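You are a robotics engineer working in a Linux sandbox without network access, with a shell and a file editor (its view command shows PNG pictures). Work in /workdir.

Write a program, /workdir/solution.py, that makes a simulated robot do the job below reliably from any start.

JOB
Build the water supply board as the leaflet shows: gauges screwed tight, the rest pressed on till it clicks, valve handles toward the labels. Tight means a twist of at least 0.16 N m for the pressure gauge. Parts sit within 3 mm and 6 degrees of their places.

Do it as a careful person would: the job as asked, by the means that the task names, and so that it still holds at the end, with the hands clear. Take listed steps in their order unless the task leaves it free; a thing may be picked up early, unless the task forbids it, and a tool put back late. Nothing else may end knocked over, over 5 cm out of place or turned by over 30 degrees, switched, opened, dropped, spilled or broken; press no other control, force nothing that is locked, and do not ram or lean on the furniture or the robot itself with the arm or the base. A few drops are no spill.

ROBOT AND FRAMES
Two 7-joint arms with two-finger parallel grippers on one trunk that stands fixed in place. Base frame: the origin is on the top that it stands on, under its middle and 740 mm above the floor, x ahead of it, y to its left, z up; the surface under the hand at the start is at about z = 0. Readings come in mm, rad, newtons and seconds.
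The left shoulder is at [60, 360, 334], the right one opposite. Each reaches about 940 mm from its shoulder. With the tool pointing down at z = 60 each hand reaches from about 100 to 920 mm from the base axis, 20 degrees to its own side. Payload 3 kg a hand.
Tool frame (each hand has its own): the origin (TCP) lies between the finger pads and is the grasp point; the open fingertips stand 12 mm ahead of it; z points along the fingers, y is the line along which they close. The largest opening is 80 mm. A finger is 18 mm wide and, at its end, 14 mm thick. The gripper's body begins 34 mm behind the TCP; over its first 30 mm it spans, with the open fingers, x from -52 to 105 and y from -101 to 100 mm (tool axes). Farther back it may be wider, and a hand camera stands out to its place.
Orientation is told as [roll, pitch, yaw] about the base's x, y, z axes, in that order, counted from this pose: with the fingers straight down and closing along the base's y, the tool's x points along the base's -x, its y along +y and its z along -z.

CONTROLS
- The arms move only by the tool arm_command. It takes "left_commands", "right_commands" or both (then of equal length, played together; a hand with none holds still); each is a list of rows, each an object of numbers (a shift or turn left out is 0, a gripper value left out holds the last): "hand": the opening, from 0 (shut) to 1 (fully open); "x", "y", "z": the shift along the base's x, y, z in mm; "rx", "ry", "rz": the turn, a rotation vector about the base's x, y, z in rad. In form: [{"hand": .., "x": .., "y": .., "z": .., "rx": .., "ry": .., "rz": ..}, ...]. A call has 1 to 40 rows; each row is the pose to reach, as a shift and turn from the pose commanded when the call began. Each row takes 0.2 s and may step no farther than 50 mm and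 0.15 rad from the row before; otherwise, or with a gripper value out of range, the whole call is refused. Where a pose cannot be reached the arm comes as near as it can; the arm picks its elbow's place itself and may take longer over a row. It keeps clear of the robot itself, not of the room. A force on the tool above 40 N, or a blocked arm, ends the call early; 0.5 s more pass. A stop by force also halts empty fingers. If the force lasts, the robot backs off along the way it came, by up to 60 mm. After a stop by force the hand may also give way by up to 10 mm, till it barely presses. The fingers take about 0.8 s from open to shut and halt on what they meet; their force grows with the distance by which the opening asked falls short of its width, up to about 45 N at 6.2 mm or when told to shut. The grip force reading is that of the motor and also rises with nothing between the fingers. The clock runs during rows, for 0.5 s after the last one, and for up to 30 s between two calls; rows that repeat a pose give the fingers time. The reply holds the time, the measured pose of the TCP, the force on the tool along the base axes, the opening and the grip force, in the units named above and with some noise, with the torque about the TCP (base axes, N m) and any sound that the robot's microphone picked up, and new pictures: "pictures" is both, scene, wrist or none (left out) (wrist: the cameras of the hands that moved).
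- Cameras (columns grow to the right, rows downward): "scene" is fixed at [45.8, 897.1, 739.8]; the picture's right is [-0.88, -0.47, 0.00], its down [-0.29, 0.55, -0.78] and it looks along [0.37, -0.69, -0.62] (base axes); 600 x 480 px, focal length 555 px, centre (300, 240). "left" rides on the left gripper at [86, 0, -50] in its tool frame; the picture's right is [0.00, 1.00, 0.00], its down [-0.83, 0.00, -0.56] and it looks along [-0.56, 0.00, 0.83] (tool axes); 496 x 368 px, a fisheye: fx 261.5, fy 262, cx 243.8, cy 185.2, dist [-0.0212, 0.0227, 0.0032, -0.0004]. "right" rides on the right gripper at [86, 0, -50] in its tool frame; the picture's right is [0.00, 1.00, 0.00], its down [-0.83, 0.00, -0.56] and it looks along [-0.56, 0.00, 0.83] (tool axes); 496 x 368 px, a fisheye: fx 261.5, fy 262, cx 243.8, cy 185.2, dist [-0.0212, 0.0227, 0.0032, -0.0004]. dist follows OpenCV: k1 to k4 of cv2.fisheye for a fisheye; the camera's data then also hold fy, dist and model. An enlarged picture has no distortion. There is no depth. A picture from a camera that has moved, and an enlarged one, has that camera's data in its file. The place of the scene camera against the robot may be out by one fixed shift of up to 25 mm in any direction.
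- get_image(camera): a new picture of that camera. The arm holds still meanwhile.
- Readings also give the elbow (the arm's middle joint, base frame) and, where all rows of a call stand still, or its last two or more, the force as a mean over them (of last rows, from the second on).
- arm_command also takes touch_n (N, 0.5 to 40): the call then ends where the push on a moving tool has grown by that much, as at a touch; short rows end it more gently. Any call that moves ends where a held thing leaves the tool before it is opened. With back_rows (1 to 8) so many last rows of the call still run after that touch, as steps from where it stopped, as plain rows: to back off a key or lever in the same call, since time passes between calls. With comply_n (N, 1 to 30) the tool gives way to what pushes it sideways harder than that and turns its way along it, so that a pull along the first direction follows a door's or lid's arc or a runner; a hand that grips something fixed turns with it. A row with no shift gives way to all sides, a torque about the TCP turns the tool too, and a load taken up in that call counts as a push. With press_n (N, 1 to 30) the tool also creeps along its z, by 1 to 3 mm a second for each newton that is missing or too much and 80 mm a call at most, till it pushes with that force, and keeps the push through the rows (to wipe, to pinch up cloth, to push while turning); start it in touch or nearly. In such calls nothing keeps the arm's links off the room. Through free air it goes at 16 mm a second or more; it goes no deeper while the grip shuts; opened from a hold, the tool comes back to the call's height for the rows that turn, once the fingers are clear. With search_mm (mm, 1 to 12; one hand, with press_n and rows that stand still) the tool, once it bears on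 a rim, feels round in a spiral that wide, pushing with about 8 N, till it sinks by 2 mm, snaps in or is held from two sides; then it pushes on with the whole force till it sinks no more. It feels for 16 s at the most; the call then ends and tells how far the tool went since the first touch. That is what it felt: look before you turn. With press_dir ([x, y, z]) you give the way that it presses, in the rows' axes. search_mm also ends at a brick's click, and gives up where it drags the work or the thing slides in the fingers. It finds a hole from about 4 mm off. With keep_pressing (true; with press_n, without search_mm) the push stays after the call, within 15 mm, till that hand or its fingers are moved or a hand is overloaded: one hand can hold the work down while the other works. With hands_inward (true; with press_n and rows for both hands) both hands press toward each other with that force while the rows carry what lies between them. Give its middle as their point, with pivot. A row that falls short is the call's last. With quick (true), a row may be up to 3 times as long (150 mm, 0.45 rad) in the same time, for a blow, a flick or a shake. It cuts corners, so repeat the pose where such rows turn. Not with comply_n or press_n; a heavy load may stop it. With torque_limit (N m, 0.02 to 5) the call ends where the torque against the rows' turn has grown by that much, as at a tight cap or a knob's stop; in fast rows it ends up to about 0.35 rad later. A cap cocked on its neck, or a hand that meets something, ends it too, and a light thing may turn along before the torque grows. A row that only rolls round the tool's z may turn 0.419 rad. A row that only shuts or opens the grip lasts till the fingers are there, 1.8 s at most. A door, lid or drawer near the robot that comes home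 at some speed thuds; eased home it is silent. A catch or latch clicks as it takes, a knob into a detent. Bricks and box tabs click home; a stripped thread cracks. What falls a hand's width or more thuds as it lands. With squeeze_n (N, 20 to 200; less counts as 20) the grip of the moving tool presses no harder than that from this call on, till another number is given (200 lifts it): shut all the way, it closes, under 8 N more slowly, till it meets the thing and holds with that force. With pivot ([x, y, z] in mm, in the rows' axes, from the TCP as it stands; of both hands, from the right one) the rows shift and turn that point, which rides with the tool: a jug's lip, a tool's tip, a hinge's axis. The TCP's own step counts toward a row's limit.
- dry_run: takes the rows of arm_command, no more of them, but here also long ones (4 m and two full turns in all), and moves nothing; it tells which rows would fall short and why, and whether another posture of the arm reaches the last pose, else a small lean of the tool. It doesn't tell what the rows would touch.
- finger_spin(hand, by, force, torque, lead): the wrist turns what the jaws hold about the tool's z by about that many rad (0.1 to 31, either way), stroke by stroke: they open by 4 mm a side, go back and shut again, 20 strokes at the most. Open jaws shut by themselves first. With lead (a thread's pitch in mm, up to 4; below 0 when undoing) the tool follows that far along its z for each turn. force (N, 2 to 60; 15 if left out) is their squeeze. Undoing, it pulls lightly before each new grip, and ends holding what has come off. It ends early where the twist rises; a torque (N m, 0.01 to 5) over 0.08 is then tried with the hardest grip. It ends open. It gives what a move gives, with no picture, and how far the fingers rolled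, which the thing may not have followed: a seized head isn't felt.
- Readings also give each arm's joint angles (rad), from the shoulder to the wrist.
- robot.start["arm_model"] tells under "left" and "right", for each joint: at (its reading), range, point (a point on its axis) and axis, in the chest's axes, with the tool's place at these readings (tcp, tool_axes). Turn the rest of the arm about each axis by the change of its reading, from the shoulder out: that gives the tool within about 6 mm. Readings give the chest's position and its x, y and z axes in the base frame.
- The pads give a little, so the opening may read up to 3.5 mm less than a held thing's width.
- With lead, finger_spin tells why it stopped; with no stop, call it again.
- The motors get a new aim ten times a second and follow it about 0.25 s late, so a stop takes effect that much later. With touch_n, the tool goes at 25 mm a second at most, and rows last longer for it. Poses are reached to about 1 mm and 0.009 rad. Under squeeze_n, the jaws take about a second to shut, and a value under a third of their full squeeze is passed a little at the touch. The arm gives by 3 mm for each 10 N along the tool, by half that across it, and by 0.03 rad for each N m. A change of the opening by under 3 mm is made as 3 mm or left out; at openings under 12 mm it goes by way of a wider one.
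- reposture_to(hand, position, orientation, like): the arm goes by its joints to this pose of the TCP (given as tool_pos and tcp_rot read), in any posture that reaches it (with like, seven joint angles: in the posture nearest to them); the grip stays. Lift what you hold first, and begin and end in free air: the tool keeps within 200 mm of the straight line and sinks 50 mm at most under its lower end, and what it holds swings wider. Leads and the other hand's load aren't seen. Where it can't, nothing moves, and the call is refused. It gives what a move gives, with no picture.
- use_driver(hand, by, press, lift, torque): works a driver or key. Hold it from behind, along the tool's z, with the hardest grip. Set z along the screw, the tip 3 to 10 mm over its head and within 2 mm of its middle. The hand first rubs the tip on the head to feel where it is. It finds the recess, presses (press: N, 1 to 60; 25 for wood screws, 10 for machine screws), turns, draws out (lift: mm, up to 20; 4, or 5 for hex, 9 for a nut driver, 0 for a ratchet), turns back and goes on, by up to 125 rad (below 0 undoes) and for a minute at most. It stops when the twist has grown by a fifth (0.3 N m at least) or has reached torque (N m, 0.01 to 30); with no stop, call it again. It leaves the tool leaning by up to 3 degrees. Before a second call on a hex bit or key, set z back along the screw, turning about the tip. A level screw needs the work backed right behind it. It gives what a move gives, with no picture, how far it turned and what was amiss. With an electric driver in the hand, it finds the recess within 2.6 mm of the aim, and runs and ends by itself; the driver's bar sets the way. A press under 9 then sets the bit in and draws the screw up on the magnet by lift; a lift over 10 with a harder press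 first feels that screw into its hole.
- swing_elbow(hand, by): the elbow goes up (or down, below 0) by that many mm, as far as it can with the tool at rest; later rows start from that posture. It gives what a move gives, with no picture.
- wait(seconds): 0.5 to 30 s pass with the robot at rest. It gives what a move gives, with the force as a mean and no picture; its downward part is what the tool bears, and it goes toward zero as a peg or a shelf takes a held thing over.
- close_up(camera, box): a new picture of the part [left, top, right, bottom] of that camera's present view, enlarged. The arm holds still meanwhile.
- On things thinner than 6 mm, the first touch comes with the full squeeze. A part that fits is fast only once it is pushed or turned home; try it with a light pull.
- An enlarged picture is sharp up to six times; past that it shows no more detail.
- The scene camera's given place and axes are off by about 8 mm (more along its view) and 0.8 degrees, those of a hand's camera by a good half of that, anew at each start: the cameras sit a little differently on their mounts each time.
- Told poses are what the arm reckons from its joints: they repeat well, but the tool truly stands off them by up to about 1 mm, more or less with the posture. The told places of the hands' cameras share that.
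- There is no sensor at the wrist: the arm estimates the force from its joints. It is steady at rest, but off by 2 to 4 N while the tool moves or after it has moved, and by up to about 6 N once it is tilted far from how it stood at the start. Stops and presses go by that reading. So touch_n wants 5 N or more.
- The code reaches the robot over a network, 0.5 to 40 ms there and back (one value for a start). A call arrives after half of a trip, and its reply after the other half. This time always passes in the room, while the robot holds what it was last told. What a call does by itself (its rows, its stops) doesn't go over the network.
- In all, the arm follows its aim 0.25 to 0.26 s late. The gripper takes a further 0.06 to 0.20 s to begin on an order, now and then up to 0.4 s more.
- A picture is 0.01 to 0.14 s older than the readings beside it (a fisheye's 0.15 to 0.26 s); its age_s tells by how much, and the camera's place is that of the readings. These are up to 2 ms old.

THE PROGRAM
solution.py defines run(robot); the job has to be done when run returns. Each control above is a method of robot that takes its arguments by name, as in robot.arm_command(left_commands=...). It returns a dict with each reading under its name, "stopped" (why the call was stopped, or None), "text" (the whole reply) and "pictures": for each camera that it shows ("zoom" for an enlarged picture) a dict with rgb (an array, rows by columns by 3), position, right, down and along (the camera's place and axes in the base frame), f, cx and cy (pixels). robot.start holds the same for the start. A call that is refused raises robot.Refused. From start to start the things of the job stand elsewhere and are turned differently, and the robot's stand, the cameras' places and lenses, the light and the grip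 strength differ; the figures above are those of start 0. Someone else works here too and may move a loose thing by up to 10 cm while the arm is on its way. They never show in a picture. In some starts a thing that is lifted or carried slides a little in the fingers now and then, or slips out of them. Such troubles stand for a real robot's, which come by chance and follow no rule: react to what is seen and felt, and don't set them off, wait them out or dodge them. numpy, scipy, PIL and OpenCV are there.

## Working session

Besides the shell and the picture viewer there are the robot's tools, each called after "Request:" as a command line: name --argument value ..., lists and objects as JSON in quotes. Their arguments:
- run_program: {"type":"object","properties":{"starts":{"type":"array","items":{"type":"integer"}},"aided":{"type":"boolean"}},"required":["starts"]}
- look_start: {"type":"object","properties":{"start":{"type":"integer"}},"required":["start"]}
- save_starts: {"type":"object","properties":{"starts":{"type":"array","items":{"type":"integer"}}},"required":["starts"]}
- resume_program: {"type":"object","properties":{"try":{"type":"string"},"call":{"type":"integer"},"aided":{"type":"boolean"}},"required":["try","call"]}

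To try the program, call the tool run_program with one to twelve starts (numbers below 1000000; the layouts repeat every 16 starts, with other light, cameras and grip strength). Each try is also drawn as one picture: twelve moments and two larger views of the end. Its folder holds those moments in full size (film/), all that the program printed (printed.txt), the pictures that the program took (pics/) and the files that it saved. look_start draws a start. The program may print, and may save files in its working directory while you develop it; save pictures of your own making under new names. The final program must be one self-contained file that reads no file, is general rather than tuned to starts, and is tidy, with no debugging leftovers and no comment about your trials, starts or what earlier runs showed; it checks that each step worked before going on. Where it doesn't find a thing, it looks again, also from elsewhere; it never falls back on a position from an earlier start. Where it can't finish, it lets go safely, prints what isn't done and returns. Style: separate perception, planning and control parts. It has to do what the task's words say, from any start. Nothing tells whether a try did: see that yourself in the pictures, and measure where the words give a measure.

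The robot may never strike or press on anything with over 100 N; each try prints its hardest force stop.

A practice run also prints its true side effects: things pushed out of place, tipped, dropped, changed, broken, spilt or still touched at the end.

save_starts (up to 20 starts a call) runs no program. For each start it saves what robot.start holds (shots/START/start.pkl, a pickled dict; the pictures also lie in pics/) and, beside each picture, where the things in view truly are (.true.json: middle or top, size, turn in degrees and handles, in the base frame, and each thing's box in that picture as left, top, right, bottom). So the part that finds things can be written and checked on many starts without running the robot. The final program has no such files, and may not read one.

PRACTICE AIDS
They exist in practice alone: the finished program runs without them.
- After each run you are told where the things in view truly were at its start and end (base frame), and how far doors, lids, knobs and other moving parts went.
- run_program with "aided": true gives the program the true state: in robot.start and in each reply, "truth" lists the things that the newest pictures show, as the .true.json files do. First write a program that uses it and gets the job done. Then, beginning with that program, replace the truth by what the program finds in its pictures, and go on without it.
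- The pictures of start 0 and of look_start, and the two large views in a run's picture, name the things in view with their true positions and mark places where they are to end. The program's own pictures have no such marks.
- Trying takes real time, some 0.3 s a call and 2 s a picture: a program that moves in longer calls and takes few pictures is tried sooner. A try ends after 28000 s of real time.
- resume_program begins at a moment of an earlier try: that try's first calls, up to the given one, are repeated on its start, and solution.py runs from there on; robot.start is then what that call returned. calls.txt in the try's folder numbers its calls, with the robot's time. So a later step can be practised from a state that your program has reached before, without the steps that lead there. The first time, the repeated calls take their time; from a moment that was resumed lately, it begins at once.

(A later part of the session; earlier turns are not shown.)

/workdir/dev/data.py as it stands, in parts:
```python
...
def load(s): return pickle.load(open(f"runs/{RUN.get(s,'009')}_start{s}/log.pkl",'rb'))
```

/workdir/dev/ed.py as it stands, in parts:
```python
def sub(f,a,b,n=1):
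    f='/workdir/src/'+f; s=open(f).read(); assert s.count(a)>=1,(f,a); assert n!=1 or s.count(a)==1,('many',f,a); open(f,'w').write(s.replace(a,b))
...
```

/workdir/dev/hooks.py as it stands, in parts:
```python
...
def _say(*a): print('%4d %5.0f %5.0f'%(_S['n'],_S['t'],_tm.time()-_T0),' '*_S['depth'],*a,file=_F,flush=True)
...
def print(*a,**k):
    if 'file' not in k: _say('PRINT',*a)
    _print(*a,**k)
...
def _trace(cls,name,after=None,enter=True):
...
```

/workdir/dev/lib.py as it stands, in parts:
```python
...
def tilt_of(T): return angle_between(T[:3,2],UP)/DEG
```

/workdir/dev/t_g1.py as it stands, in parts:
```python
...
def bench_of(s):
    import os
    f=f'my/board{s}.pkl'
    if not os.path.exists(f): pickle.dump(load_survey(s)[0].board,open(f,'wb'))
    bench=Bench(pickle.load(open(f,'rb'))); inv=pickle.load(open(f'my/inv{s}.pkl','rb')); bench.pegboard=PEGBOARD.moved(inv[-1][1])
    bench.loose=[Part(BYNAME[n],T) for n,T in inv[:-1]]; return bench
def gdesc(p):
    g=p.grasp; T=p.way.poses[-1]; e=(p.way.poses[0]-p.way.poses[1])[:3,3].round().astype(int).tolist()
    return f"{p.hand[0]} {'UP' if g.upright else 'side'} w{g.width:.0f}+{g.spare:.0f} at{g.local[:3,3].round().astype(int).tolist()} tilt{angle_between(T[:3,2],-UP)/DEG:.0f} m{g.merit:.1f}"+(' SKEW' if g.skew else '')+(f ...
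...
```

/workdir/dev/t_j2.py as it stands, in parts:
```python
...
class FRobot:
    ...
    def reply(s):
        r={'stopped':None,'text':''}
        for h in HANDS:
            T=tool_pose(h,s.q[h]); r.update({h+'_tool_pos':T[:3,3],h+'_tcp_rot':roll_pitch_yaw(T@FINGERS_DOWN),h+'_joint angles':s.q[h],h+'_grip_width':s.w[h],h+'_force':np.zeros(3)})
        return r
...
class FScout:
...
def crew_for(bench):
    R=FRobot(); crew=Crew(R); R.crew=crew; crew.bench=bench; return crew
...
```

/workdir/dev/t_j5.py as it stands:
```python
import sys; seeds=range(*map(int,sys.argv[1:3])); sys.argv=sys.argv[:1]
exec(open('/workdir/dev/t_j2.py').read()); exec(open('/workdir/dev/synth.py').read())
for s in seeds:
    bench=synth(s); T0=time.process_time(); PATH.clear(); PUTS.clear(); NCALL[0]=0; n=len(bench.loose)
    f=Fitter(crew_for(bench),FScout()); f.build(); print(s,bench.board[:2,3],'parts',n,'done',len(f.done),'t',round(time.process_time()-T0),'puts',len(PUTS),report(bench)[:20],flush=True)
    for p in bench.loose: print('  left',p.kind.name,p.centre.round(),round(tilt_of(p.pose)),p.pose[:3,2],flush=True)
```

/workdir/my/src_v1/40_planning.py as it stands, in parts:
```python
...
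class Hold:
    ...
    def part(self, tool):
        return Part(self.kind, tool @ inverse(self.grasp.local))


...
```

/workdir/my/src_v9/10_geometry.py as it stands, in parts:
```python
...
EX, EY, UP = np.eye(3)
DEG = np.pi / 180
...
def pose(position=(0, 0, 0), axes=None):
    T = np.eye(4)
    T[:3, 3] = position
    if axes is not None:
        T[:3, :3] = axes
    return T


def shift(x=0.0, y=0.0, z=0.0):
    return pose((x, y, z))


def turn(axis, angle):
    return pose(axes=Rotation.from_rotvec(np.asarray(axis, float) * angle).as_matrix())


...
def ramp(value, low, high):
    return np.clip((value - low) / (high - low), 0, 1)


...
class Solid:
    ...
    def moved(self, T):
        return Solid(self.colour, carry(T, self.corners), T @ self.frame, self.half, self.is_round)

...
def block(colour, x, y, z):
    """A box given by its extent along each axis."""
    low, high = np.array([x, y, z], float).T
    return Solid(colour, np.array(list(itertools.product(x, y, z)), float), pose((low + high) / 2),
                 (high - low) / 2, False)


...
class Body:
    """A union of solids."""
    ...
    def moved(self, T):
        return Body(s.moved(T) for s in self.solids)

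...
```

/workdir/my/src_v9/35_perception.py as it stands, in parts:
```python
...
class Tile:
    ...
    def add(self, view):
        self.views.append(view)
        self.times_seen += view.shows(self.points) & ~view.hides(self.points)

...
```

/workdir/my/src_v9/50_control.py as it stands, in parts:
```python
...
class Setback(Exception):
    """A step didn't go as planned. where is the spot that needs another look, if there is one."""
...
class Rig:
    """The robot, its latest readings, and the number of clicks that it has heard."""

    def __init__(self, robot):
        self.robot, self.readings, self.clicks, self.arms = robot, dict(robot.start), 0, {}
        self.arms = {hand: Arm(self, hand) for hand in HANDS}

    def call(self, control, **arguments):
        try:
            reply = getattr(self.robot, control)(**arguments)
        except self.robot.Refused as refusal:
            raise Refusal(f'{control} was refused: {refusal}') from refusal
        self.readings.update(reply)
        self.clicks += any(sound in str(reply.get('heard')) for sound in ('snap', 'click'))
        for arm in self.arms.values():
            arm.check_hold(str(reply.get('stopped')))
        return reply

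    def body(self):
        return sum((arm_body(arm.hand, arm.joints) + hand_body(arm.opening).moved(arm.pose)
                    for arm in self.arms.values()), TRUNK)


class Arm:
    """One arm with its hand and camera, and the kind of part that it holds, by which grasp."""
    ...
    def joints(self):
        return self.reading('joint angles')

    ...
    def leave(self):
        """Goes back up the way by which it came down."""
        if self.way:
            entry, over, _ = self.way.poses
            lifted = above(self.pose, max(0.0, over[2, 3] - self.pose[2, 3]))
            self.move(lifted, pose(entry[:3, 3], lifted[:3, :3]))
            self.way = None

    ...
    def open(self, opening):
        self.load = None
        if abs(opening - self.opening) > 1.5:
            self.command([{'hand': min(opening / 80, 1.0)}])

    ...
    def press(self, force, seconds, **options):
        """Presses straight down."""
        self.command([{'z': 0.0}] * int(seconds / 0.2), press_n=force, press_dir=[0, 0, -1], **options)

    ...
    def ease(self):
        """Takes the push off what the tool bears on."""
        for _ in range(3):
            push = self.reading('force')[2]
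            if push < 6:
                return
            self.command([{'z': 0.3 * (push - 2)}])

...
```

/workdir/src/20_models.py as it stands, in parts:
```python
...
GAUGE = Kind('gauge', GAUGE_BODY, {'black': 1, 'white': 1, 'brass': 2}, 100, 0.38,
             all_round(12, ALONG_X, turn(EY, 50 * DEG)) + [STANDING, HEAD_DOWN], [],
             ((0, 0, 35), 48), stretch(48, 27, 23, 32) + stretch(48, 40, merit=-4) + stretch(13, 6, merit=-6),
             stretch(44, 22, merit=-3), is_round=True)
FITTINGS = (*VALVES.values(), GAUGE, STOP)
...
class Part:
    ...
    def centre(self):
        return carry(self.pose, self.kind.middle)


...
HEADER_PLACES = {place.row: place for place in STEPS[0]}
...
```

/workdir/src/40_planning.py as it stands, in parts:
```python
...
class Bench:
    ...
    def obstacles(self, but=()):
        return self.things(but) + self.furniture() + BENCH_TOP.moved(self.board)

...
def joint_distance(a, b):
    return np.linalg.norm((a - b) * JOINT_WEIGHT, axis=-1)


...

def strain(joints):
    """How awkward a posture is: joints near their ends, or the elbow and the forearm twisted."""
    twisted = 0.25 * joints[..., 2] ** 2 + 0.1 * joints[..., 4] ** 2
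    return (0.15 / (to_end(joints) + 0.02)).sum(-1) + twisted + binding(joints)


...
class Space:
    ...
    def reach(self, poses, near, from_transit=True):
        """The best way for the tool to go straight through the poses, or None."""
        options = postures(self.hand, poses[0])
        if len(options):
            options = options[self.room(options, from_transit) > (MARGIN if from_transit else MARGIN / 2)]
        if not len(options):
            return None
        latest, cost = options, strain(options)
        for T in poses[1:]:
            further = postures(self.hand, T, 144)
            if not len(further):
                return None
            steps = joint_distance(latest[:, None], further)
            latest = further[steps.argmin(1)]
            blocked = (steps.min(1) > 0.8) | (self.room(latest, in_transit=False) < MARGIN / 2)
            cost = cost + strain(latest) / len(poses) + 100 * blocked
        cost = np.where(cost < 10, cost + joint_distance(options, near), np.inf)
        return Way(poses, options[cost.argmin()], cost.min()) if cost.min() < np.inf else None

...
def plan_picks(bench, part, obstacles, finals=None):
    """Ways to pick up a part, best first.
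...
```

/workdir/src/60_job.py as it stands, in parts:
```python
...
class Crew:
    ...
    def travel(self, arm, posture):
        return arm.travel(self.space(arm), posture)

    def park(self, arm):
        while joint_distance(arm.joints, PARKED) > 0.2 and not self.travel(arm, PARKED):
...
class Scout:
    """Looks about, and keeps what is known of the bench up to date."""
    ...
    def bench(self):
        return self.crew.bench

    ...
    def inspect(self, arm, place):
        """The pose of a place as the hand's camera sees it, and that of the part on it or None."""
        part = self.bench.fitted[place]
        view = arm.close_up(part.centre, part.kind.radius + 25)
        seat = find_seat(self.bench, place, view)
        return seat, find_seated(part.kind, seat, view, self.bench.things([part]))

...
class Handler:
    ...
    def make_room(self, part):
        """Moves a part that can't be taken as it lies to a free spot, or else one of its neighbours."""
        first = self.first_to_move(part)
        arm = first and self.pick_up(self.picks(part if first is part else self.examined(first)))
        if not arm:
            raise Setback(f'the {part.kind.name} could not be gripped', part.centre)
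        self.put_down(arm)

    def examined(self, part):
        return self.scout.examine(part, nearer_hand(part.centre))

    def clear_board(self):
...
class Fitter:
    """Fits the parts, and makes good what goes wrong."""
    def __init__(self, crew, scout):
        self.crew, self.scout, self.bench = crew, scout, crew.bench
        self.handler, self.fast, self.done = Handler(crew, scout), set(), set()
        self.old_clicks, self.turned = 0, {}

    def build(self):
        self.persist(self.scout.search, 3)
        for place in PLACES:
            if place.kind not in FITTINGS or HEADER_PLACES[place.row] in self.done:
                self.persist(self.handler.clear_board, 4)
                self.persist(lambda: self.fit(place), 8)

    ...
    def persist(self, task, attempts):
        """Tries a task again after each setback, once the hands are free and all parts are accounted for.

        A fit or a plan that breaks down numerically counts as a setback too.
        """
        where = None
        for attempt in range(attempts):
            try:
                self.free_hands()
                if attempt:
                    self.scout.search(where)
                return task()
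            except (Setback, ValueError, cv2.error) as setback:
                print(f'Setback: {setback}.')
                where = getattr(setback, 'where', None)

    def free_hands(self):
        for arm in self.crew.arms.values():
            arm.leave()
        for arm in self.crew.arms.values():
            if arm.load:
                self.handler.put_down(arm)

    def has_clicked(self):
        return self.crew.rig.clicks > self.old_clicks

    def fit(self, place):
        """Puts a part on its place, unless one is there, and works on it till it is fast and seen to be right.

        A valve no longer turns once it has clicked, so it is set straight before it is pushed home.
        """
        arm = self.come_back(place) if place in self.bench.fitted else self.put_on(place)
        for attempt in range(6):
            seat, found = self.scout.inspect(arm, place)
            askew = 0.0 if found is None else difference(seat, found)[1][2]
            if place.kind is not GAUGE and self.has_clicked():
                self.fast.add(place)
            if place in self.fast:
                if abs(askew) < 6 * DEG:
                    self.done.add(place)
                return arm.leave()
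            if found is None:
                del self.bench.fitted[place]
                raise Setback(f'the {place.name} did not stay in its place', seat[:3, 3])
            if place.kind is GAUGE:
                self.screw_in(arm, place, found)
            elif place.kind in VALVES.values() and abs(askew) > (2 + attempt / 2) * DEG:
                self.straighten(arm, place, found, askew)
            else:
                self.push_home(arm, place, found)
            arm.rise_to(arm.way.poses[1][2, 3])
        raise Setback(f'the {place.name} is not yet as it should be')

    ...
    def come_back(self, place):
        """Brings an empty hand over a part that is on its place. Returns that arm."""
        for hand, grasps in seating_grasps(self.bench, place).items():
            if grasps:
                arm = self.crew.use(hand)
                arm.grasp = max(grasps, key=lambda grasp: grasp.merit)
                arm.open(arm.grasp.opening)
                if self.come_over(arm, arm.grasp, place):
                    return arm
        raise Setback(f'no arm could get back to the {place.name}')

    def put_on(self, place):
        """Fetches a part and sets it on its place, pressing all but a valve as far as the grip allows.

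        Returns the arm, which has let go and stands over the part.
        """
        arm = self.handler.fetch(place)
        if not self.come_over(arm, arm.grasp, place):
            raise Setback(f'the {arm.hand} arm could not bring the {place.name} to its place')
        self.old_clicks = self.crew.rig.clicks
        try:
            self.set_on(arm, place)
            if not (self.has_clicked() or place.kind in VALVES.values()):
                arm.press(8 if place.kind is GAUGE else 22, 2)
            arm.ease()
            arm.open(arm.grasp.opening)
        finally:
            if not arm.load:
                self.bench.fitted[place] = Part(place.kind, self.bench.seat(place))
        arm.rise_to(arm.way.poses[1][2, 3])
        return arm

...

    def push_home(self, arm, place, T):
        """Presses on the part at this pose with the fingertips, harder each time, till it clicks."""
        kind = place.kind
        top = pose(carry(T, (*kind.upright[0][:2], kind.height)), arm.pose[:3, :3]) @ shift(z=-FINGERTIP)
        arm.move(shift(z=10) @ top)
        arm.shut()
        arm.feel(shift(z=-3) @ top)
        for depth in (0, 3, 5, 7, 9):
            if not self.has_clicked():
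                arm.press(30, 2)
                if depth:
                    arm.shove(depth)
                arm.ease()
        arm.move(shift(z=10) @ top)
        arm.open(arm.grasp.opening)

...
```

```bash
cd /workdir; export OMP_NUM_THREADS=1; cat > /tmp/e.py <<'E'
exec(open('/workdir/dev/ed.py').read())
sub('40_planning.py','''def strain(joints):''','''def locking(joints):
    """How near a posture is to the one in which the shoulder can't give way: upright, with the upper arm twisted."""
    return ramp(np.hypot(2 * joints[..., 1], np.cos(joints[..., 2])), 0.98, 0.6)


def strain(joints):''')
sub('40_planning.py','''cost + joint_distance(options, near), np.inf)''','''cost + 3 * locking(latest) + joint_distance(options, near), np.inf)''')
sub('50_control.py','''"""The robot, its latest readings, and the number of clicks that it has heard."""''','''"""The robot, its latest readings, and how many parts it has heard click home and not pop out again."""''')
sub('50_control.py','''self.robot, self.readings, self.clicks, self.arms''','''self.robot, self.readings, self.catches, self.arms''')
sub('50_control.py','''        self.clicks += any(sound in str(reply.get('heard')) for sound in ('snap', 'click'))
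''','''        heard = str(reply.get('heard'))
        self.catches += heard.count('snap') + heard.count('click') - heard.count('pop')
''')
sub('60_job.py','''        self.old_clicks, self.turned = 0, {}''','''        self.catches, self.turned = 0, {}''')
sub('60_job.py','''once the hands are free and all parts are accounted for.''','''once the hands are free and all parts are fast or accounted for.''')
sub('60_job.py','''                self.free_hands()
                if attempt:''','''                self.free_hands()
                if self.has_popped():
                    self.refasten()
                if attempt:''')
sub('60_job.py','''    def has_clicked(self):
        return self.crew.rig.clicks > self.old_clicks
''','''    def has_clicked(self):
        return self.crew.rig.catches > self.catches

    def has_popped(self):
        return self.crew.rig.catches < self.catches

    def refasten(self):
        """Presses on the parts in turn, from the middle of the latest row, till what has popped has clicked again.

        A header that carries fittings is pressed through them.
        """
        fitted = list(self.bench.fitted)
        covered = {HEADER_PLACES[place.row] for place in fitted if place.kind in FITTINGS}
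        suspects = [place for place in fitted if place in self.fast - covered and place.kind is not GAUGE]
        for place in sorted(suspects, key=lambda place: (place.row != fitted[-1].row, abs(place.seat[1, 3]))):
            arm = self.has_popped() and self.come_back(place)
            if arm:
                self.push_home(arm, place, self.scout.inspect(arm, place)[0], self.catches)
                arm.leave()
        if self.has_popped():
            self.catches = self.crew.rig.catches
            raise Setback('a part that was heard to pop has not clicked again')
''')
sub('60_job.py','''        for attempt in range(6):
            seat, found = self.scout.inspect(arm, place)
''','''        if not arm:
            raise Setback(f'no arm could get back to the {place.name}')
        for attempt in range(6):
            if self.has_popped():
                raise Setback('a part has popped out of its catch')
            seat, found = self.scout.inspect(arm, place)
''')
sub('60_job.py','''            if place.kind is not GAUGE and self.has_clicked():
                self.fast.add(place)
''','''            if place.kind is not GAUGE and self.has_clicked():
                self.fast.add(place)
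                self.catches = self.crew.rig.catches
''')
sub('60_job.py','''                self.push_home(arm, place, found)
''','''                self.push_home(arm, place, found, self.catches + 1)
''')
sub('60_job.py','''"""Brings an empty hand over a part that is on its place. Returns that arm."""''','''"""Brings an empty hand over a part that is on its place. Returns that arm, or None."""''')
sub('60_job.py','''                    return arm
        raise Setback(f'no arm could get back to the {place.name}')
''','''                    return arm
        return None
''')
sub('60_job.py','''        self.old_clicks = self.crew.rig.clicks
''','''        self.catches = max(self.catches, self.crew.rig.catches)
''')
sub('60_job.py','''                arm.press(8 if place.kind is GAUGE else 22, 2)
            arm.ease()
''','''                arm.press(8 if place.kind is GAUGE else 22, 2)
''')
sub('60_job.py','''    def push_home(self, arm, place, T):
        """Presses on the part at this pose with the fingertips, harder each time, till it clicks."""''','''    def push_home(self, arm, place, T, catches):
        """Presses on the part at this pose with the fingertips, harder each time, till so many catches hold."""''')
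sub('60_job.py','''            if not self.has_clicked():
                arm.press(30, 2)''','''            if self.crew.rig.catches < catches:
                arm.press(30, 2)''')
E
python /tmp/e.py; grep -n "clicks" src/*.py dev/hooks.py dev/t_j2.py dev/synth.py dev/t_j5.py dev/jb.py| head; awk 'length>120{print FILENAME": "FNR}' src/*.py; cat dev/t_j2.py; cat dev/j2.sh; cat dev/mk.sh; cat dev/inject.py | head -40
```

```text
# the whole job with the real control code on an ideal robot: where loads travel
import sys; argv=sys.argv; __name__='x'
exec(open('/workdir/dev/t_g1.py').read())
PATH=[]; PH=['']; NCALL=[0]
class FRobot:
    class Refused(Exception): pass
    def __init__(s): s.q={h:PARKED.copy() for h in HANDS}; s.w={h:80. for h in HANDS}; s.expect=24; s.start=s.reply(); s.crew=None
    def reply(s):
        r={'stopped':None,'text':''}
        for h in HANDS:
            T=tool_pose(h,s.q[h]); r.update({h+'_tool_pos':T[:3,3],h+'_tcp_rot':roll_pitch_yaw(T@FINGERS_DOWN),h+'_joint angles':s.q[h],h+'_grip_width':s.w[h],h+'_force':np.zeros(3)})
        return r
    def get_image(s,camera): return dict(s.reply(),pictures={camera:dict(rgb=np.zeros((8,8,3),np.uint8),f=261,cx=4,cy=4)})
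    def note(s,h,qs,what):
        arm=s.crew.arms[h]
        if arm.load:
            P=carry(tool_pose(h,np.array(qs)),carry(inverse(arm.grasp.local),arm.load.middle))
            for a,b in zip(P,P[1:]): PATH.append((PH[0]+what,*(a+b)/2,np.linalg.norm(a-b)))
    def reposture_to(s,hand,position,orientation,like):
        NCALL[0]+=1; s.note(hand,np.linspace(s.q[hand],like,12),' swing'); s.q[hand]=np.array(like); return s.reply()
    def dry_run(s,**a): return s.reply()
    def arm_command(s,**a):
        h=next(h for h in HANDS if h+'_commands' in a); T0=tool_pose(h,s.q[h]); qs=[s.q[h]]; NCALL[0]+=1
        assert len(a[h+'_commands'])<=40
        for row in a[h+'_commands']:
            if 'hand' in row: s.w[h]=row['hand']*80 or s.expect; continue
            T=pose(T0[:3,3]+[row.get(k,0) for k in 'xyz'],Rotation.from_rotvec([row.get(k,0) for k in('rx','ry','rz')]).as_matrix()@T0[:3,:3])
            o=postures(h,T,288)
            if len(o): qs.append(o[joint_distance(o,qs[-1]).argmin()])
        s.note(h,qs,' line') if len(qs)>1 else None; s.q[h]=qs[-1]; return s.reply()
class FScout:
    def examine(s,p,h): return p
    def recheck(s,*a): pass
    def check_grip(s,*a): return None,True
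    def search(s,*a): pass
_take=Arm.take
def take(self,part,grasp): self.rig.robot.expect=grasp.width; PH[0]='lift' if PH[0]!='meet' else 'meet'; return _take(self,part,grasp)
Arm.take=take
def phase(cls,name,label):
    f=getattr(cls,name)
    def g(*a,**k): PH[0]=label; return f(*a,**k)
    setattr(cls,name,g)
phase(Handler,'hand_over','meet'); phase(Handler,'put_down','put'); phase(Fitter,'come_over','seat'); phase(Handler,'pick_up','lift')
_pd=Handler.put_down
def pd(self,arm):
    _pd(self,arm); p=self.bench.loose[-1]; p.pose=shift(z=-p.body.corners()[:,2].min())@p.pose; PUTS.append(f'{p.kind.name}{p.centre[:2].round().astype(int).tolist()}t{tilt_of(p.pose):.0f}')
Handler.put_down=pd; PUTS=[]
def fit(self,place):
    arm=self.handler.fetch(place)
    if not self.come_over(arm,arm.grasp,place): raise Setback('no seating')
    arm.load=None; self.bench.fitted[place]=Part(place.kind,self.bench.seat(place)); self.done.add(place); arm.leave()
Fitter.fit=fit
_p=Fitter.persist; Fitter.persist=lambda s,t,n:_p(s,t,min(n,2))
def crew_for(bench):
    R=FRobot(); crew=Crew(R); R.crew=crew; crew.bench=bench; return crew
def report(bench):
    P=np.array([p[1:] for p in PATH]); ph=np.array([p[0] for p in PATH]); L=carry(inverse(bench.board),P[:,:3])
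    d=np.minimum(L[:,:2]-BENCH_LOW,BENCH_HIGH-L[:,:2]).min(1); z=(L[:,2]-15).clip(1,None); r=0.3*np.exp(-d/(1.2*z*(z/130)**0.5))
    return 'risk %.0f len %.1fm'%((r*P[:,3]).sum(),P[:,3].sum()/1e3)+' | '+' '.join(f"{k}:{(r*P[:,3])[ph==k].sum():.0f}/z{np.average(L[ph==k,2],weights=P[ph==k,3]+1e-9):.0f}/{L[ph==k,2].max():.0f}" for k in sorted(set(ph)))
for s in map(int,argv[1:]):
    bench=bench_of(s); T0=time.process_time(); PATH.clear(); PUTS.clear(); NCALL[0]=0
    bench.loose=[p for p in bench.loose if not (s==2 and np.linalg.norm(p.centre[:2]-(313,50))<5)]
    f=Fitter(crew_for(bench),FScout()); f.build(); print(s,'done',len(f.done),'t',round(time.process_time()-T0),'puts',len(PUTS),'calls',NCALL[0],report(bench),flush=True)
cd /workdir; export OMP_NUM_THREADS=1 OPENBLAS_NUM_THREADS=1; (timeout 570 python dev/t_j2.py 0 1 2 3 4 5 6 7 > my/ga.txt 2>&1 & timeout 570 python dev/t_j2.py 8 9 10 11 12 13 14 15 > my/gb.txt 2>&1; wait); cat my/ga.txt my/gb.txt | cut -c1-250
#!/bin/bash
cd /workdir; cat src/*.py dev/hooks.py "$@" > solution.py; python -m py_compile solution.py && wc -l solution.py
_sight=Scout.sight_seat
def _askew(self,arm,place):
    k=STEPS[2].index(place) if place in STEPS[2] else 1
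    return _sight(self,arm,place)@turn(UP,(8,0,-13,0,20)[k]*DEG)
Scout.sight_seat=_askew
```

```bash
cd /workdir; export OMP_NUM_THREADS=1; cat > /tmp/e.py <<'E'
exec(open('/workdir/dev/ed.py').read())
sub('60_job.py','''            if self.has_popped():
                raise Setback('a part has popped out of its catch')
''','''            if self.has_popped() and (attempt or place.kind is GAUGE):
                raise Setback('a part has popped out of its catch')
''')
sub('60_job.py','''        suspects = [place for place in fitted if place in self.fast - covered and place.kind is not GAUGE]''','''        suspects = [place for place in fitted if place in self.fast and place not in covered and place.kind is not GAUGE]''') if 0 else None
E
python /tmp/e.py; cat >> dev/hooks.py <<'E'
_trace(Fitter,'refasten')
_press=Arm.press
def _pr(self,*a,**k):
    _press(self,*a,**k); _say('   q',np.round(self.joints,2).tolist(),'lock %.2f'%locking(self.joints))
Arm.press=_pr
E
bash dev/j2.sh
```

```text
Setback: the end stop could not be gripped.
Setback: the end stop could not be gripped.
0 done 11 t 35 puts 2 calls 323 risk 204 len 9.0m | lift line:14/z71/116 meet swing:63/z128/182 put line:3/z71/103 put swing:8/z109/115 seat line:10/z157/192 seat swing:105/z145/201
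1 done 12 t 50 puts 3 calls 377 risk 254 len 11.5m | lift line:16/z75/143 meet swing:63/z125/204 put line:6/z80/127 put swing:23/z121/158 seat line:6/z146/164 seat swing:140/z149/203
2 done 12 t 52 puts 4 calls 442 risk 382 len 13.7m | lift line:8/z69/117 meet swing:54/z123/223 put line:1/z67/113 put swing:36/z122/177 seat line:15/z162/192 seat swing:268/z172/367
3 done 12 t 27 puts 1 calls 365 risk 226 len 8.9m | lift line:8/z70/117 meet swing:27/z117/155 put line:2/z71/103 put swing:5/z110/115 seat line:6/z146/164 seat swing:178/z152/243
4 done 12 t 33 puts 1 calls 379 risk 283 len 10.1m | lift line:10/z72/123 meet swing:52/z124/156 put line:0/z53/90 put swing:17/z130/158 seat line:6/z146/164 seat swing:198/z153/211
5 done 12 t 47 puts 2 calls 407 risk 293 len 14.7m | lift line:24/z73/117 meet swing:148/z125/178 put line:1/z66/103 put swing:15/z113/133 seat line:6/z146/164 seat swing:98/z137/171
6 done 12 t 40 puts 1 calls 359 risk 267 len 10.1m | lift line:12/z70/117 meet swing:45/z125/159 put line:0/z51/91 put swing:12/z117/141 seat line:6/z146/164 seat swing:193/z153/254
7 done 12 t 68 puts 4 calls 396 risk 404 len 12.1m | lift line:13/z70/116 meet swing:51/z122/161 put line:1/z59/96 put swing:37/z130/163 seat line:10/z156/192 seat swing:292/z159/244
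8 done 12 t 54 puts 4 calls 401 risk 230 len 11.8m | lift line:9/z69/122 meet swing:69/z130/211 put line:2/z61/103 put swing:24/z113/159 seat line:6/z146/164 seat swing:122/z142/209
9 done 12 t 73 puts 4 calls 448 risk 314 len 12.3m | lift line:14/z70/118 meet swing:51/z122/184 put line:2/z60/96 put swing:41/z131/195 seat line:6/z146/164 seat swing:201/z152/230
10 done 12 t 56 puts 3 calls 409 risk 323 len 12.5m | lift line:12/z71/117 meet swing:43/z123/156 put line:2/z65/103 put swing:24/z114/131 seat line:15/z162/192 seat swing:227/z156/282
11 done 12 t 39 puts 4 calls 393 risk 273 len 12.0m | lift line:15/z70/117 meet swing:90/z124/155 put line:4/z67/103 put swing:21/z115/156 seat line:10/z156/192 seat swing:132/z144/209
12 done 12 t 41 puts 2 calls 395 risk 281 len 13.8m | lift line:14/z73/117 meet swing:116/z128/209 put line:1/z71/104 put swing:18/z123/141 seat line:6/z146/164 seat swing:127/z143/187
13 done 12 t 38 puts 2 calls 406 risk 431 len 10.6m | lift line:9/z72/117 meet swing:181/z162/380 put line:3/z77/113 put swing:13/z119/147 seat line:6/z146/164 seat swing:219/z161/251
14 done 12 t 44 puts 4 calls 396 risk 222 len 10.8m | lift line:12/z70/117 meet swing:31/z115/153 put line:3/z66/107 put swing:13/z108/147 seat line:6/z146/164 seat swing:159/z143/210
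15 done 12 t 36 puts 1 calls 365 risk 219 len 9.0m | lift line:17/z73/122 meet swing:40/z125/178 put line:0/z54/90 put swing:18/z134/147 seat line:6/z146/164 seat swing:139/z154/237
```

```bash
cd /workdir; export OMP_NUM_THREADS=1 OPENBLAS_NUM_THREADS=1; cat dev/t_g1.py | head -40; cat > dev/t_j6.py <<'E'
import sys; A=sys.argv; sys.argv=A[:1]
exec(open('/workdir/dev/t_j2.py').read())
def tr(cls,name):
    f=getattr(cls,name)
    def g(self,*a,**k):
        print(name,*[f'{x.kind.name}{x.centre.round().tolist()}t{tilt_of(x.pose):.0f}' if isinstance(x,Part) else getattr(x,'name',getattr(x,'hand','')) for x in a]); r=f(self,*a,**k)
        if name=='put_down': print('  ->',PUTS[-1])
        if name=='pick_up': print('  ->',r and r.hand)
        return r
    setattr(cls,name,g)
for n in ('fetch','make_room','put_down','pick_up'): tr(Handler,n)
bench=bench_of(int(A[1])); print([(p.kind.name,p.centre.round().tolist()) for p in bench.loose])
f=Fitter(crew_for(bench),FScout()); f.build(); print(len(f.done))
E
python dev/t_j6.py 0 | cut -c1-600
```

```text
exec(open('/workdir/dev/lib.py').read()); exec(open('/workdir/dev/sv.py').read())
BYNAME={k.name:k for k in KINDS.values()}
def bench_of(s):
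    import os
    f=f'my/board{s}.pkl'
    if not os.path.exists(f): pickle.dump(load_survey(s)[0].board,open(f,'wb'))
    bench=Bench(pickle.load(open(f,'rb'))); inv=pickle.load(open(f'my/inv{s}.pkl','rb')); bench.pegboard=PEGBOARD.moved(inv[-1][1])
    bench.loose=[Part(BYNAME[n],T) for n,T in inv[:-1]]; return bench
def gdesc(p):
    g=p.grasp; T=p.way.poses[-1]; e=(p.way.poses[0]-p.way.poses[1])[:3,3].round().astype(int).tolist()
    return f"{p.hand[0]} {'UP' if g.upright else 'side'} w{g.width:.0f}+{g.spare:.0f} at{g.local[:3,3].round().astype(int).tolist()} tilt{angle_between(T[:3,2],-UP)/DEG:.0f} m{g.merit:.1f}"+(' SKEW' if g.skew else '')+(f' e{e}' if e!=[0,0,65] else '')
if __name__=='__main__':
  for s in map(int,sys.argv[1:]):
    bench=bench_of(s); print('start',s,bench.board[:2,3].round()); T0=time.process_time()
    for place in PLACES:
            t0=time.process_time(); finals=seating_grasps(bench,place); t1=time.process_time()
            cands=sorted([p for p in bench.loose if p.kind is place.kind],key=lambda p:bench.finished().distance(p.centre[None],500)[0])
            for part in cands:
                pk=next(plan_picks(part,bench.obstacles([part]),finals),None)
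                if pk: break
                a=next(plan_picks(part,bench.obstacles([part])),None)
                print('    ! no pick',part.kind.name,part.centre.round(),round(tilt_of(part.pose)),'any:',a and gdesc(a))
            t2=time.process_time(); m=''
            bench.loose.remove(part)
            if pk and not pk.grasp.upright:
                mt=next(plan_meetings(bench,pk.hand,pk.grasp,finals[OTHER[pk.hand]],pk.way.posture),None)
                m='! NO MEETING' if mt is None else f"meet{mt.giving.poses[0][:3,3].round().astype(int).tolist()} x{abs(pk.grasp.local[:3,1]@mt.grasp.local[:3,1]):.2f} m{mt.grasp.merit:.1f}"
            print(f"  {place.kind.name:11s} {len(finals['left']):2d}/{len(finals['right']):2d}",part.centre.round().astype(int)[:2],gdesc(pk) if pk else '! NONE',m,f'{t1-t0:.1f} {t2-t1:.1f} {time.process_time()-t2:.1f}',flush=True)
            bench.fitted[place]=Part(place.kind,bench.seat(place))
[('red header', [363.0, -288.0, 32.0]), ('blue header', [452.0, -402.0, 32.0]), ('gauge', [475.0, 3.0, 22.0]), ('blue valve', [199.0, 203.0, 15.0]), ('end stop', [523.0, 184.0, 12.0]), ('red valve', [336.0, 355.0, 25.0]), ('blue valve', [235.0, 275.0, 22.0]), ('end stop', [292.0, 280.0, 21.0]), ('red valve', [656.0, 355.0, 15.0]), ('gauge', [604.0, 272.0, 22.0]), ('end stop', [297.0, 505.0, 12.0]), ('blue valve', [488.0, 562.0, 15.0])]
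make_room gauge[475.0, 3.0, 22.0]t0
pick_up 
  -> left
put_down left
  -> gauge[591, 460]t0
fetch blue header
pick_up 
  -> right
fetch red header
pick_up 
  -> left
fetch end stop on stub 2 of the blue header
pick_up 
  -> right
fetch gauge on the blue header
pick_up 
  -> left
fetch end stop on stub 2 of the red header
pick_up 
  -> left
fetch end stop on stub 4 of the red header
pick_up 
  -> None
make_room end stop[523.0, 184.0, 12.0]t90
Setback: the end stop could not be gripped.
fetch end stop on stub 4 of the red header
pick_up 
  -> None
make_room end stop[523.0, 184.0, 12.0]t90
Setback: the end stop could not be gripped.
fetch gauge on the red header
pick_up 
  -> None
make_room gauge[604.0, 272.0, 22.0]t0
pick_up 
  -> left
put_down left
  -> gauge[591, 460]t0
pick_up 
  -> left
fetch blue valve on stub 1 of the blue header
pick_up 
  -> right
fetch blue valve on stub 3 of the blue header
pick_up 
  -> right
fetch blue valve on stub 4 of the blue header
pick_up 
  -> left
fetch red valve on stub 1 of the red header
pick_up 
  -> right
fetch red valve on stub 3 of the red header
pick_up 
  -> left
11
```

```bash
cd /workdir; export OMP_NUM_THREADS=1 OPENBLAS_NUM_THREADS=1; diff my/src_v9/20_models.py src/20_models.py; diff my/src_v9/40_planning.py src/40_planning.py; cat > dev/t_j7.py <<'E'
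exec(open('/workdir/dev/t_g1.py').read().split("if __name__")[0])
bench=bench_of(0); part=[p for p in bench.loose if abs(p.centre[0]-523)<2][0]; print(bench.board[:3,3],part.pose.round(2))
new=LEAFLET
exec(open('/workdir/my/src_v9/20_models.py').read().split('BENCH_TOP = ')[1].split('\n',1)[1].split('NEXT_BENCH')[0]); old=LEAFLET
lk=locking
for name,L in (('old',old),('new',new)):
  for w in (0,1):
    LEAFLET=L; locking=lambda q:w*lk(q)
    for but in ([part],bench.loose):
        ps=list(itertools.islice(plan_picks(bench,part,bench.obstacles(but)),4)); print(name,w,len(but),[gdesc(p) for p in ps])
E
python dev/t_j7.py | cut -c1-400
```

```text
182c182
< # The bench in the board's frame: the leaflet on its plinth, with room for how it may stand on it.
---
> # The bench in the board's frame. The leaflet is a plinth, a sheet and its prop, with room for how they may stand.
185,186c185,187
< LEAFLET = Body([block('grey', (205, 415), (-225, 225), (0, 61))]
<                + [block('grey', (-10, 110), (-228, 228), (0, 300)).moved(shift(221, 0, 62) @ turn(EY, 27 * DEG))])
---
> LEAFLET = Body([block('grey', (205, 415), (-225, 225), (0, 63)),
>                 block('grey', (-12, 18), (-228, 228), (0, 305)).moved(shift(221, 0, 62) @ turn(EY, 31 * DEG)),
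>                 block('grey', (-10, 110), (-170, 170), (0, 300)).moved(shift(221, 0, 62) @ turn(EY, 27 * DEG))])
72a73,77
> def locking(joints):
>     """How near a posture is to the one in which the shoulder can't give way: upright, with the upper arm twisted."""
>     return ramp(np.hypot(2 * joints[..., 1], np.cos(joints[..., 2])), 0.98, 0.6)
> 
> 
168c173
<         cost = np.where(cost < 10, cost + joint_distance(options, near), np.inf)
---
>         cost = np.where(cost < 10, cost + 3 * locking(latest) + joint_distance(options, near), np.inf)
[330.07  -4.83   0.72] [[  0.     0.95   0.31 517.94]
 [  0.    -0.31   0.95 168.95]
 [  1.     0.    -0.    11.9 ]
 [  0.     0.     0.     1.  ]]
old 0 1 ['r side w31+12 at[6, -9, 16] tilt41 m3.3 SKEW e[-90, 0, 40]', 'l side w31+12 at[6, -9, 16] tilt41 m3.3 SKEW e[-90, 0, 40]', 'r side w31+7 at[6, -9, 16] tilt41 m2.0 SKEW e[-90, 0, 40]', 'l side w31+7 at[6, -9, 16] tilt41 m2.0 SKEW e[-90, 0, 40]']
old 0 12 ['r side w31+12 at[6, -9, 16] tilt41 m3.3 SKEW e[-90, 0, 40]', 'l side w31+12 at[6, -9, 16] tilt41 m3.3 SKEW e[-90, 0, 40]', 'r side w31+7 at[6, -9, 16] tilt41 m2.0 SKEW e[-90, 0, 40]', 'l side w31+7 at[6, -9, 16] tilt41 m2.0 SKEW e[-90, 0, 40]']
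old 1 1 ['r side w31+12 at[6, -9, 16] tilt41 m3.3 SKEW e[-90, 0, 40]', 'l side w31+12 at[6, -9, 16] tilt41 m3.3 SKEW e[-90, 0, 40]', 'r side w31+7 at[6, -9, 16] tilt41 m2.0 SKEW e[-90, 0, 40]', 'l side w31+7 at[6, -9, 16] tilt41 m2.0 SKEW e[-90, 0, 40]']
old 1 12 ['r side w31+12 at[6, -9, 16] tilt41 m3.3 SKEW e[-90, 0, 40]', 'l side w31+12 at[6, -9, 16] tilt41 m3.3 SKEW e[-90, 0, 40]', 'r side w31+7 at[6, -9, 16] tilt41 m2.0 SKEW e[-90, 0, 40]', 'l side w31+7 at[6, -9, 16] tilt41 m2.0 SKEW e[-90, 0, 40]']
new 0 1 []
new 0 12 []
new 1 1 []
new 1 12 []
```

```bash
cd /workdir; export OMP_NUM_THREADS=1 OPENBLAS_NUM_THREADS=1; sed -i "s/(205, 415), (-225, 225), (0, 63))/(205, 415), (-225, 225), (0, 61))/" src/20_models.py; python dev/t_j7.py | tail -2 | cut -c1-300; grep -l "523" runs/03*/log.txt; python dev/lg.py 036_start64 0 10000 200 | grep -A14 -E "examine <end stop \[52[0-9], 18" | head -50
```

```text
new 1 1 []
new 1 12 []
runs/030_start0/log.txt
runs/030_start10/log.txt
runs/030_start11/log.txt
runs/030_start12/log.txt
runs/030_start14/log.txt
runs/030_start15/log.txt
runs/030_start6/log.txt
runs/030_start7/log.txt
runs/030_start9/log.txt
runs/031_start0/log.txt
runs/031_start12/log.txt
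runs/031_start13/log.txt
runs/031_start15/log.txt
runs/031_start18/log.txt
runs/031_start21/log.txt
runs/031_start25/log.txt
runs/031_start27/log.txt
runs/032_start25/log.txt
runs/032_start27/log.txt
runs/032_start32/log.txt
runs/032_start33/log.txt
runs/032_start37/log.txt
runs/032_start39/log.txt
runs/032_start42/log.txt
runs/032_start45/log.txt
runs/032_start46/log.txt
runs/033_start46/log.txt
runs/033_start48/log.txt
runs/033_start49/log.txt
runs/033_start50/log.txt
runs/033_start51/log.txt
runs/033_start53/log.txt
runs/033_start55/log.txt
runs/033_start56/log.txt
runs/033_start57/log.txt
runs/034_start58/log.txt
runs/034_start59/log.txt
runs/034_start60/log.txt
runs/034_start61/log.txt
runs/034_start64/log.txt
runs/034_start65/log.txt
runs/034_start67/log.txt
runs/034_start68/log.txt
runs/034_start70/log.txt
runs/036_start66/log.txt
runs/036_start69/log.txt
runs/036_start70/log.txt
runs/036_start71/log.txt
runs/036_start72/log.txt
runs/036_start73/log.txt
runs/036_start74/log.txt
runs/036_start75/log.txt
runs/036_start76/log.txt
229 1211s    examine <end stop [521, 183, 12] t90> L
236 1248s    = <end stop [522, 182, 12] t90> err[-0.1 0.5 0.2] tilt 90/90 c0.95
236 1250s    make_room <end stop [522, 182, 12] t90>
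236 1253s     pick_up
243 1267s      recheck L <end stop [522, 182, 12] t90> err[-0.3 0.4 0.2] tilt 90/90 #2 s1.00 d[-0.2 -0.1 0] r[0 0 0]
245 1271s       feel L [516.3 182.3 19.7]t42 = 0.61 at [516.1 181.7 19.6] F[0.2 2.1 0.8] w51.0
246 1273s      take L <end stop [522, 182, 12] t90> side w31+12 at[7.4 -5.4 15.5] m5.3 SKEW at [516.1 181.9 19.5] F[0.2 1.6 1.2] w30.2
248 1278s      check_grip L = ( True) side w31+12 at[6.6 -8.9 15.3] m5.3 err[0.4 0.5 0.7] tilt 90/91 #3 s0.99 d[3.5 0.3 0.8] r[0 0 0]
248 1278s     put_down L
249 1279s      check_grip L = ( True) side w31+12 at[6.4 -9 15.2] m5.3 err[0.5 0.5 0.9] tilt 90/91 #4 s0.98 d[0.1 0 0.2] r[0 0 0]
256 1309s      feel L [548.7 369.9 15.5]t0 = 7.98 at [548.5 369 23.4] F[-0.6 3.2 2.3] w30.2
258 1311s   fit blue header
258 1311s    fetch blue header
258 1312s     examine <blue header [452, -403, 32] t0> R
269 1334s     = <blue header [451, -402, 32] t0> err[-0.8 -0.5 0] tilt 0/0 c0.53
```

```bash
cd /workdir; export OMP_NUM_THREADS=1 OPENBLAS_NUM_THREADS=1; ls shots | tr '\n' ' '; python - <<'E'
import json,glob
for s in range(0,20):
    fs=glob.glob(f'/workdir/shots/{s}/pics/*scene*.true.json')
    if not fs: continue
    T=json.load(open(fs[0])); T=T if isinstance(T,list) else T.get('things',T)
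    if s==0: print([t['name'] for t in T])
    b=[t for t in T if 'board' in t['name']]
    print(s,[(t['name'],{k:v for k,v in t.items() if k not in('name','box')}) for t in T if 'leaf' in t['name'] or 'stand' in t['name']], [x.get('centre') for x in b])
E
```

```text
0 1 10 11 12 13 14 15 2 3 4 5 6 7 8 9 ['cold water header', 'hot water header', 'pressure gauge', 'pressure gauge', 'cold ball valve', 'cold ball valve', 'cold ball valve', 'hot ball valve', 'hot ball valve', 'brass end stop', 'brass end stop', 'brass end stop', 'leaflet', 'fitting pegboard', 'leaflet', 'panel schedule']
0 [('leaflet', {'centre': [639.0, -4.0, 193.0], 'size': [420.0, 193.0, 265.0], 'yaw': -91.0, 'tilt': 0, 'foot_top_z': [60.0, 325.0]}), ('leaflet', {'centre': [991.0, -225.0, 233.0], 'size': [420.0, 193.0, 265.0], 'yaw': 90.0, 'tilt': 0, 'foot_top_z': [100.0, 365.0]})] [[365.0, 340.0, 10.0]]
1 [('leaflet', {'centre': [635.0, -93.0, 193.0], 'size': [420.0, 193.0, 265.0], 'yaw': -91.0, 'tilt': 0, 'foot_top_z': [60.0, 325.0]})] [[365.0, 240.0, 10.0]]
2 [('leaflet', {'centre': [589.0, -155.0, 193.0], 'size': [420.0, 193.0, 265.0], 'yaw': -90.0, 'tilt': 0, 'foot_top_z': [60.0, 325.0]})] []
3 [('leaflet', {'centre': [639.0, -105.0, 193.0], 'size': [420.0, 193.0, 265.0], 'yaw': -90.0, 'tilt': 0, 'foot_top_z': [60.0, 325.0]})] [[421.0, 219.0, 10.0]]
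4 [('leaflet', {'centre': [637.0, -92.0, 193.0], 'size': [420.0, 193.0, 265.0], 'yaw': -92.0, 'tilt': 0, 'foot_top_z': [60.0, 325.0]})] [[352.0, 234.0, 10.0]]
5 [('leaflet', {'centre': [644.0, 103.0, 193.0], 'size': [420.0, 193.0, 265.0], 'yaw': -90.0, 'tilt': 0, 'foot_top_z': [60.0, 325.0]})] [[334.0, 411.0, 10.0]]
6 [('leaflet', {'centre': [639.0, -105.0, 193.0], 'size': [420.0, 193.0, 265.0], 'yaw': -90.0, 'tilt': 0, 'foot_top_z': [60.0, 325.0]}), ('leaflet', {'centre': [991.0, -325.0, 233.0], 'size': [420.0, 193.0, 265.0], 'yaw': 90.0, 'tilt': 0, 'foot_top_z': [100.0, 365.0]})] [[365.0, 240.0, 10.0]]
7 [('leaflet', {'centre': [639.0, -5.0, 193.0], 'size': [420.0, 193.0, 265.0], 'yaw': -90.0, 'tilt': 0, 'foot_top_z': [60.0, 325.0]}), ('leaflet', {'centre': [991.0, -225.0, 233.0], 'size': [420.0, 193.0, 265.0], 'yaw': 90.0, 'tilt': 0, 'foot_top_z': [100.0, 365.0]})] [[365.0, 340.0, 10.0]]
8 [('leaflet', {'centre': [639.0, 45.0, 193.0], 'size': [420.0, 193.0, 265.0], 'yaw': -90.0, 'tilt': 0, 'foot_top_z': [60.0, 325.0]})] [[367.0, 378.0, 10.0]]
9 [('leaflet', {'centre': [639.0, -105.0, 193.0], 'size': [420.0, 193.0, 265.0], 'yaw': -90.0, 'tilt': 0, 'foot_top_z': [60.0, 325.0]}), ('leaflet', {'centre': [991.0, -325.0, 233.0], 'size': [420.0, 193.0, 265.0], 'yaw': 90.0, 'tilt': 0, 'foot_top_z': [100.0, 365.0]})] [[346.0, 225.0, 10.0]]
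10 [('leaflet', {'centre': [591.0, -166.0, 193.0], 'size': [420.0, 193.0, 265.0], 'yaw': -91.0, 'tilt': 0, 'foot_top_z': [60.0, 325.0]})] [[315.0, 190.0, 10.0]]
11 [('leaflet', {'centre': [639.0, -5.0, 193.0], 'size': [420.0, 193.0, 265.0], 'yaw': -90.0, 'tilt': 0, 'foot_top_z': [60.0, 325.0]})] [[365.0, 340.0, 10.0]]
12 [('leaflet', {'centre': [639.0, 95.0, 193.0], 'size': [420.0, 193.0, 265.0], 'yaw': -90.0, 'tilt': 0, 'foot_top_z': [60.0, 325.0]})] [[365.0, 440.0, 10.0]]
14 [('leaflet', {'centre': [639.0, -105.0, 193.0], 'size': [420.0, 193.0, 265.0], 'yaw': -90.0, 'tilt': 0, 'foot_top_z': [60.0, 325.0]}), ('leaflet', {'centre': [991.0, -325.0, 233.0], 'size': [420.0, 193.0, 265.0], 'yaw': 90.0, 'tilt': 0, 'foot_top_z': [100.0, 365.0]})] [[365.0, 240.0, 10.0]]
15 [('leaflet', {'centre': [639.0, -55.0, 193.0], 'size': [420.0, 193.0, 265.0], 'yaw': -90.0, 'tilt': 0, 'foot_top_z': [60.0, 325.0]})] [[365.0, 290.0, 10.0]]
```

```bash
cd /workdir; ls -t dev | head -30 | tr '\n' ' '; grep -l -i leaf dev/*.py | tr '\n' ' '; ls -t my | head -20 | tr '\n' ' '
```

```text
t_j7.py t_j6.py hooks.py t_x10.py t_x9.py t_x8.py t_x7.py t_x6.py t_x5.py t_x4.py t_x3.py t_x2.py t_x1.py t_w8.py t_w7.py t_w3.py t_w5.py t_w6.py t_w4.py synth.py t_j5.py t_w2.py t_w1.py x20.py t_j4.py t_u11.py t_u10.py t_u6.py t_u9.py t_u8.py dev/t_b3.py dev/t_j7.py dev/t_k1.py dev/t_l1.py dev/t_m1.py dev/t_p2.py dev/t_p3.py dev/t_p7.py dev/t_w2.py dev/x2.py dev/x5.py gb.txt ga.txt calls.pkl hard.pkl o.png src_v9 b.txt a.txt Rb.pkl Ra.pkl o1.png src_v8 R2.pkl src_v7 src_v6 src_v5 ra.pkl rb.pkl held_030_start12.pkl held_030_start8.pkl 
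```

```bash
cd /workdir; cat dev/t_w2.py | cut -c1-260; cat dev/t_w3.py | cut -c1-220 | head -30
```

```text
__name__='x'
exec(open('/workdir/dev/t_g1.py').read())
tiles=[]
for s in range(16):
    b=bench_of(s); im=np.full((330,250,3),255,np.uint8); inv=inverse(b.board); k=0.25
    def px(p): q=carry(inv,p); return np.round(np.stack([(q[...,0]+450)*k,(650-q[...,1])*k],-1)).astype(np.int32)
    def draw(body,c):
        for so in body.solids: cv2.polylines(im,[cv2.convexHull(px(so.corners))],True,c,1)
    draw(BENCH_TOP.moved(b.board),(0,0,0)); draw(BOARD_BASE.moved(b.board),(150,120,50)); draw(b.pegboard,(150,120,50)); draw(LEAFLET.moved(b.board),(150,150,150)); draw(TRUNK,(0,160,0))
    for p in b.loose: draw(p.body,{'red':(255,0,0),'blue':(0,0,255),'end':(200,150,0),'gauge':(0,0,0)}[p.kind.name.split()[0]])
    cv2.putText(im,str(s),(5,15),0,0.5,(0,0,0)); tiles.append(im)
cv2.imwrite('/workdir/my/o.png',np.vstack([np.hstack(tiles[i:i+6]+[tiles[0]*0+255]*(6-len(tiles[i:i+6]))) for i in range(0,16,6)])[...,::-1])
import sys; sys.argv=sys.argv[:1]
exec(open('/workdir/dev/t_j2.py').read()); exec(open('/workdir/dev/synth.py').read())
b=synth(49); p=min(b.loose,key=lambda p:np.linalg.norm(p.centre[:2]-(-34,163))); print(p.centre); b.loose=[p]
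sp=Space('left',b,b.obstacles()); rng=np.random.default_rng(0)
for k in itertools.islice(plan_picks(b,p,b.obstacles([p])),12):
    r=[sp.route(PARKED,k.way.posture,rng) for _ in range(3)]
    print(gdesc(k),k.way.posture,sp.room(k.way.posture[None]),[None if x is None else len(x) for x in r])
```

View /workdir/start0/pics/000_scene.png

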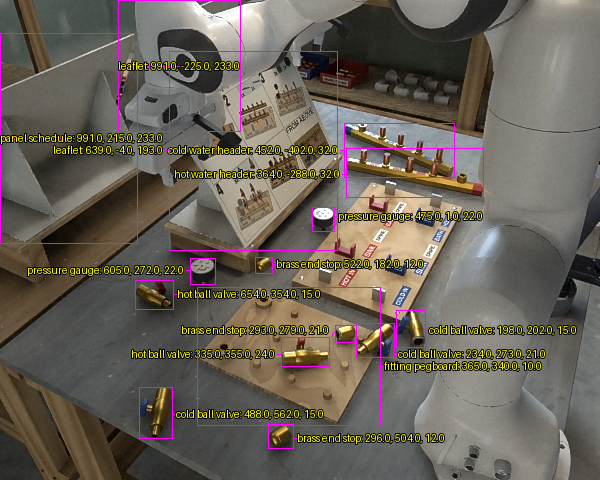

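```bash
cd /workdir; export OMP_NUM_THREADS=1 OPENBLAS_NUM_THREADS=1; cat > dev/t_j7.py <<'E'
exec(open('/workdir/dev/t_g1.py').read().split("if __name__")[0])
def model(front,tilt,back,top=61): return Body([block('grey', (205, 415), (-225, 225), (0, top)),
                block('grey', (front, back), (-228, 228), (0, 305)).moved(shift(221, 0, 62) @ turn(EY, tilt * DEG)),
                block('grey', (front, 110), (-170, 170), (0, 300)).moved(shift(221, 0, 62) @ turn(EY, 27 * DEG))])
for name,L in eval(sys.argv[1]).items():
    LEAFLET=L; rng=np.random.default_rng(0); res=[]
    for k in range(14):
        bench=bench_of(0); part=[p for p in bench.loose if abs(p.centre[0]-523)<2][0]
        c=part.centre; part.pose=pose(np.array([522,182,c[2]])+rng.normal(0,.7,3)*(1,1,0))@turn(UP,rng.normal(0,2*DEG))@pose(-c)@part.pose
        bench.board=shift(*rng.normal(0,.4,2))@bench.board
        p=next(plan_picks(bench,part,bench.obstacles([part])),None); res.append('-' if p is None else 'S' if p.grasp.skew else 'p')
    print(name,''.join(res),flush=True)
E
python dev/t_j7.py "dict(old=model(-10,27,110),new=model(-12,31,18,63))" & python dev/t_j7.py "dict(a=model(-10,31,18),b=model(-10,27,40))"; wait
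```

```text
a SSSSSSSSSSSSSS
old -SSS-SSSS-SSSS
b -SSS-SSSS-SSSS
new SSS-SS-SSSSSSS
```

```bash
cd /workdir; export OMP_NUM_THREADS=1 OPENBLAS_NUM_THREADS=1; sed -i "s/block('grey', (-12, 18), (-228, 228), (0, 305))/block('grey', (-10, 18), (-228, 228), (0, 305))/" src/20_models.py; grep -n -A2 "^LEAFLET" src/20_models.py; python dev/t_j2.py 0 | cut -c1-100; rm -rf my/src_v10; cp -r src my/src_v10; cat > dev/inject2.py <<'E'
# practice only: keep the old posture choice on one layout, so that the recovery from a pop gets exercised
_gb=Scout.get_bearings
def _gb2(self):
    global locking
    _gb(self)
    if abs(self.bench.board[1,3]-45)<8: _lk=locking; locking=lambda q:0*_lk(q); _say('OLD POSTURES')
Scout.get_bearings=_gb2
E
bash dev/mk.sh dev/inject2.py
```

```text
185:LEAFLET = Body([block('grey', (205, 415), (-225, 225), (0, 61)),
186-                block('grey', (-10, 18), (-228, 228), (0, 305)).moved(shift(221, 0, 62) @ turn(EY, 31 * DEG)),
187-                block('grey', (-10, 110), (-170, 170), (0, 300)).moved(shift(221, 0, 62) @ turn(EY, 27 * DEG))])
0 done 12 t 35 puts 3 calls 368 risk 224 len 10.7m | lift line:15/z70/116 meet swing:75/z130/177 put
2762 solution.py
```

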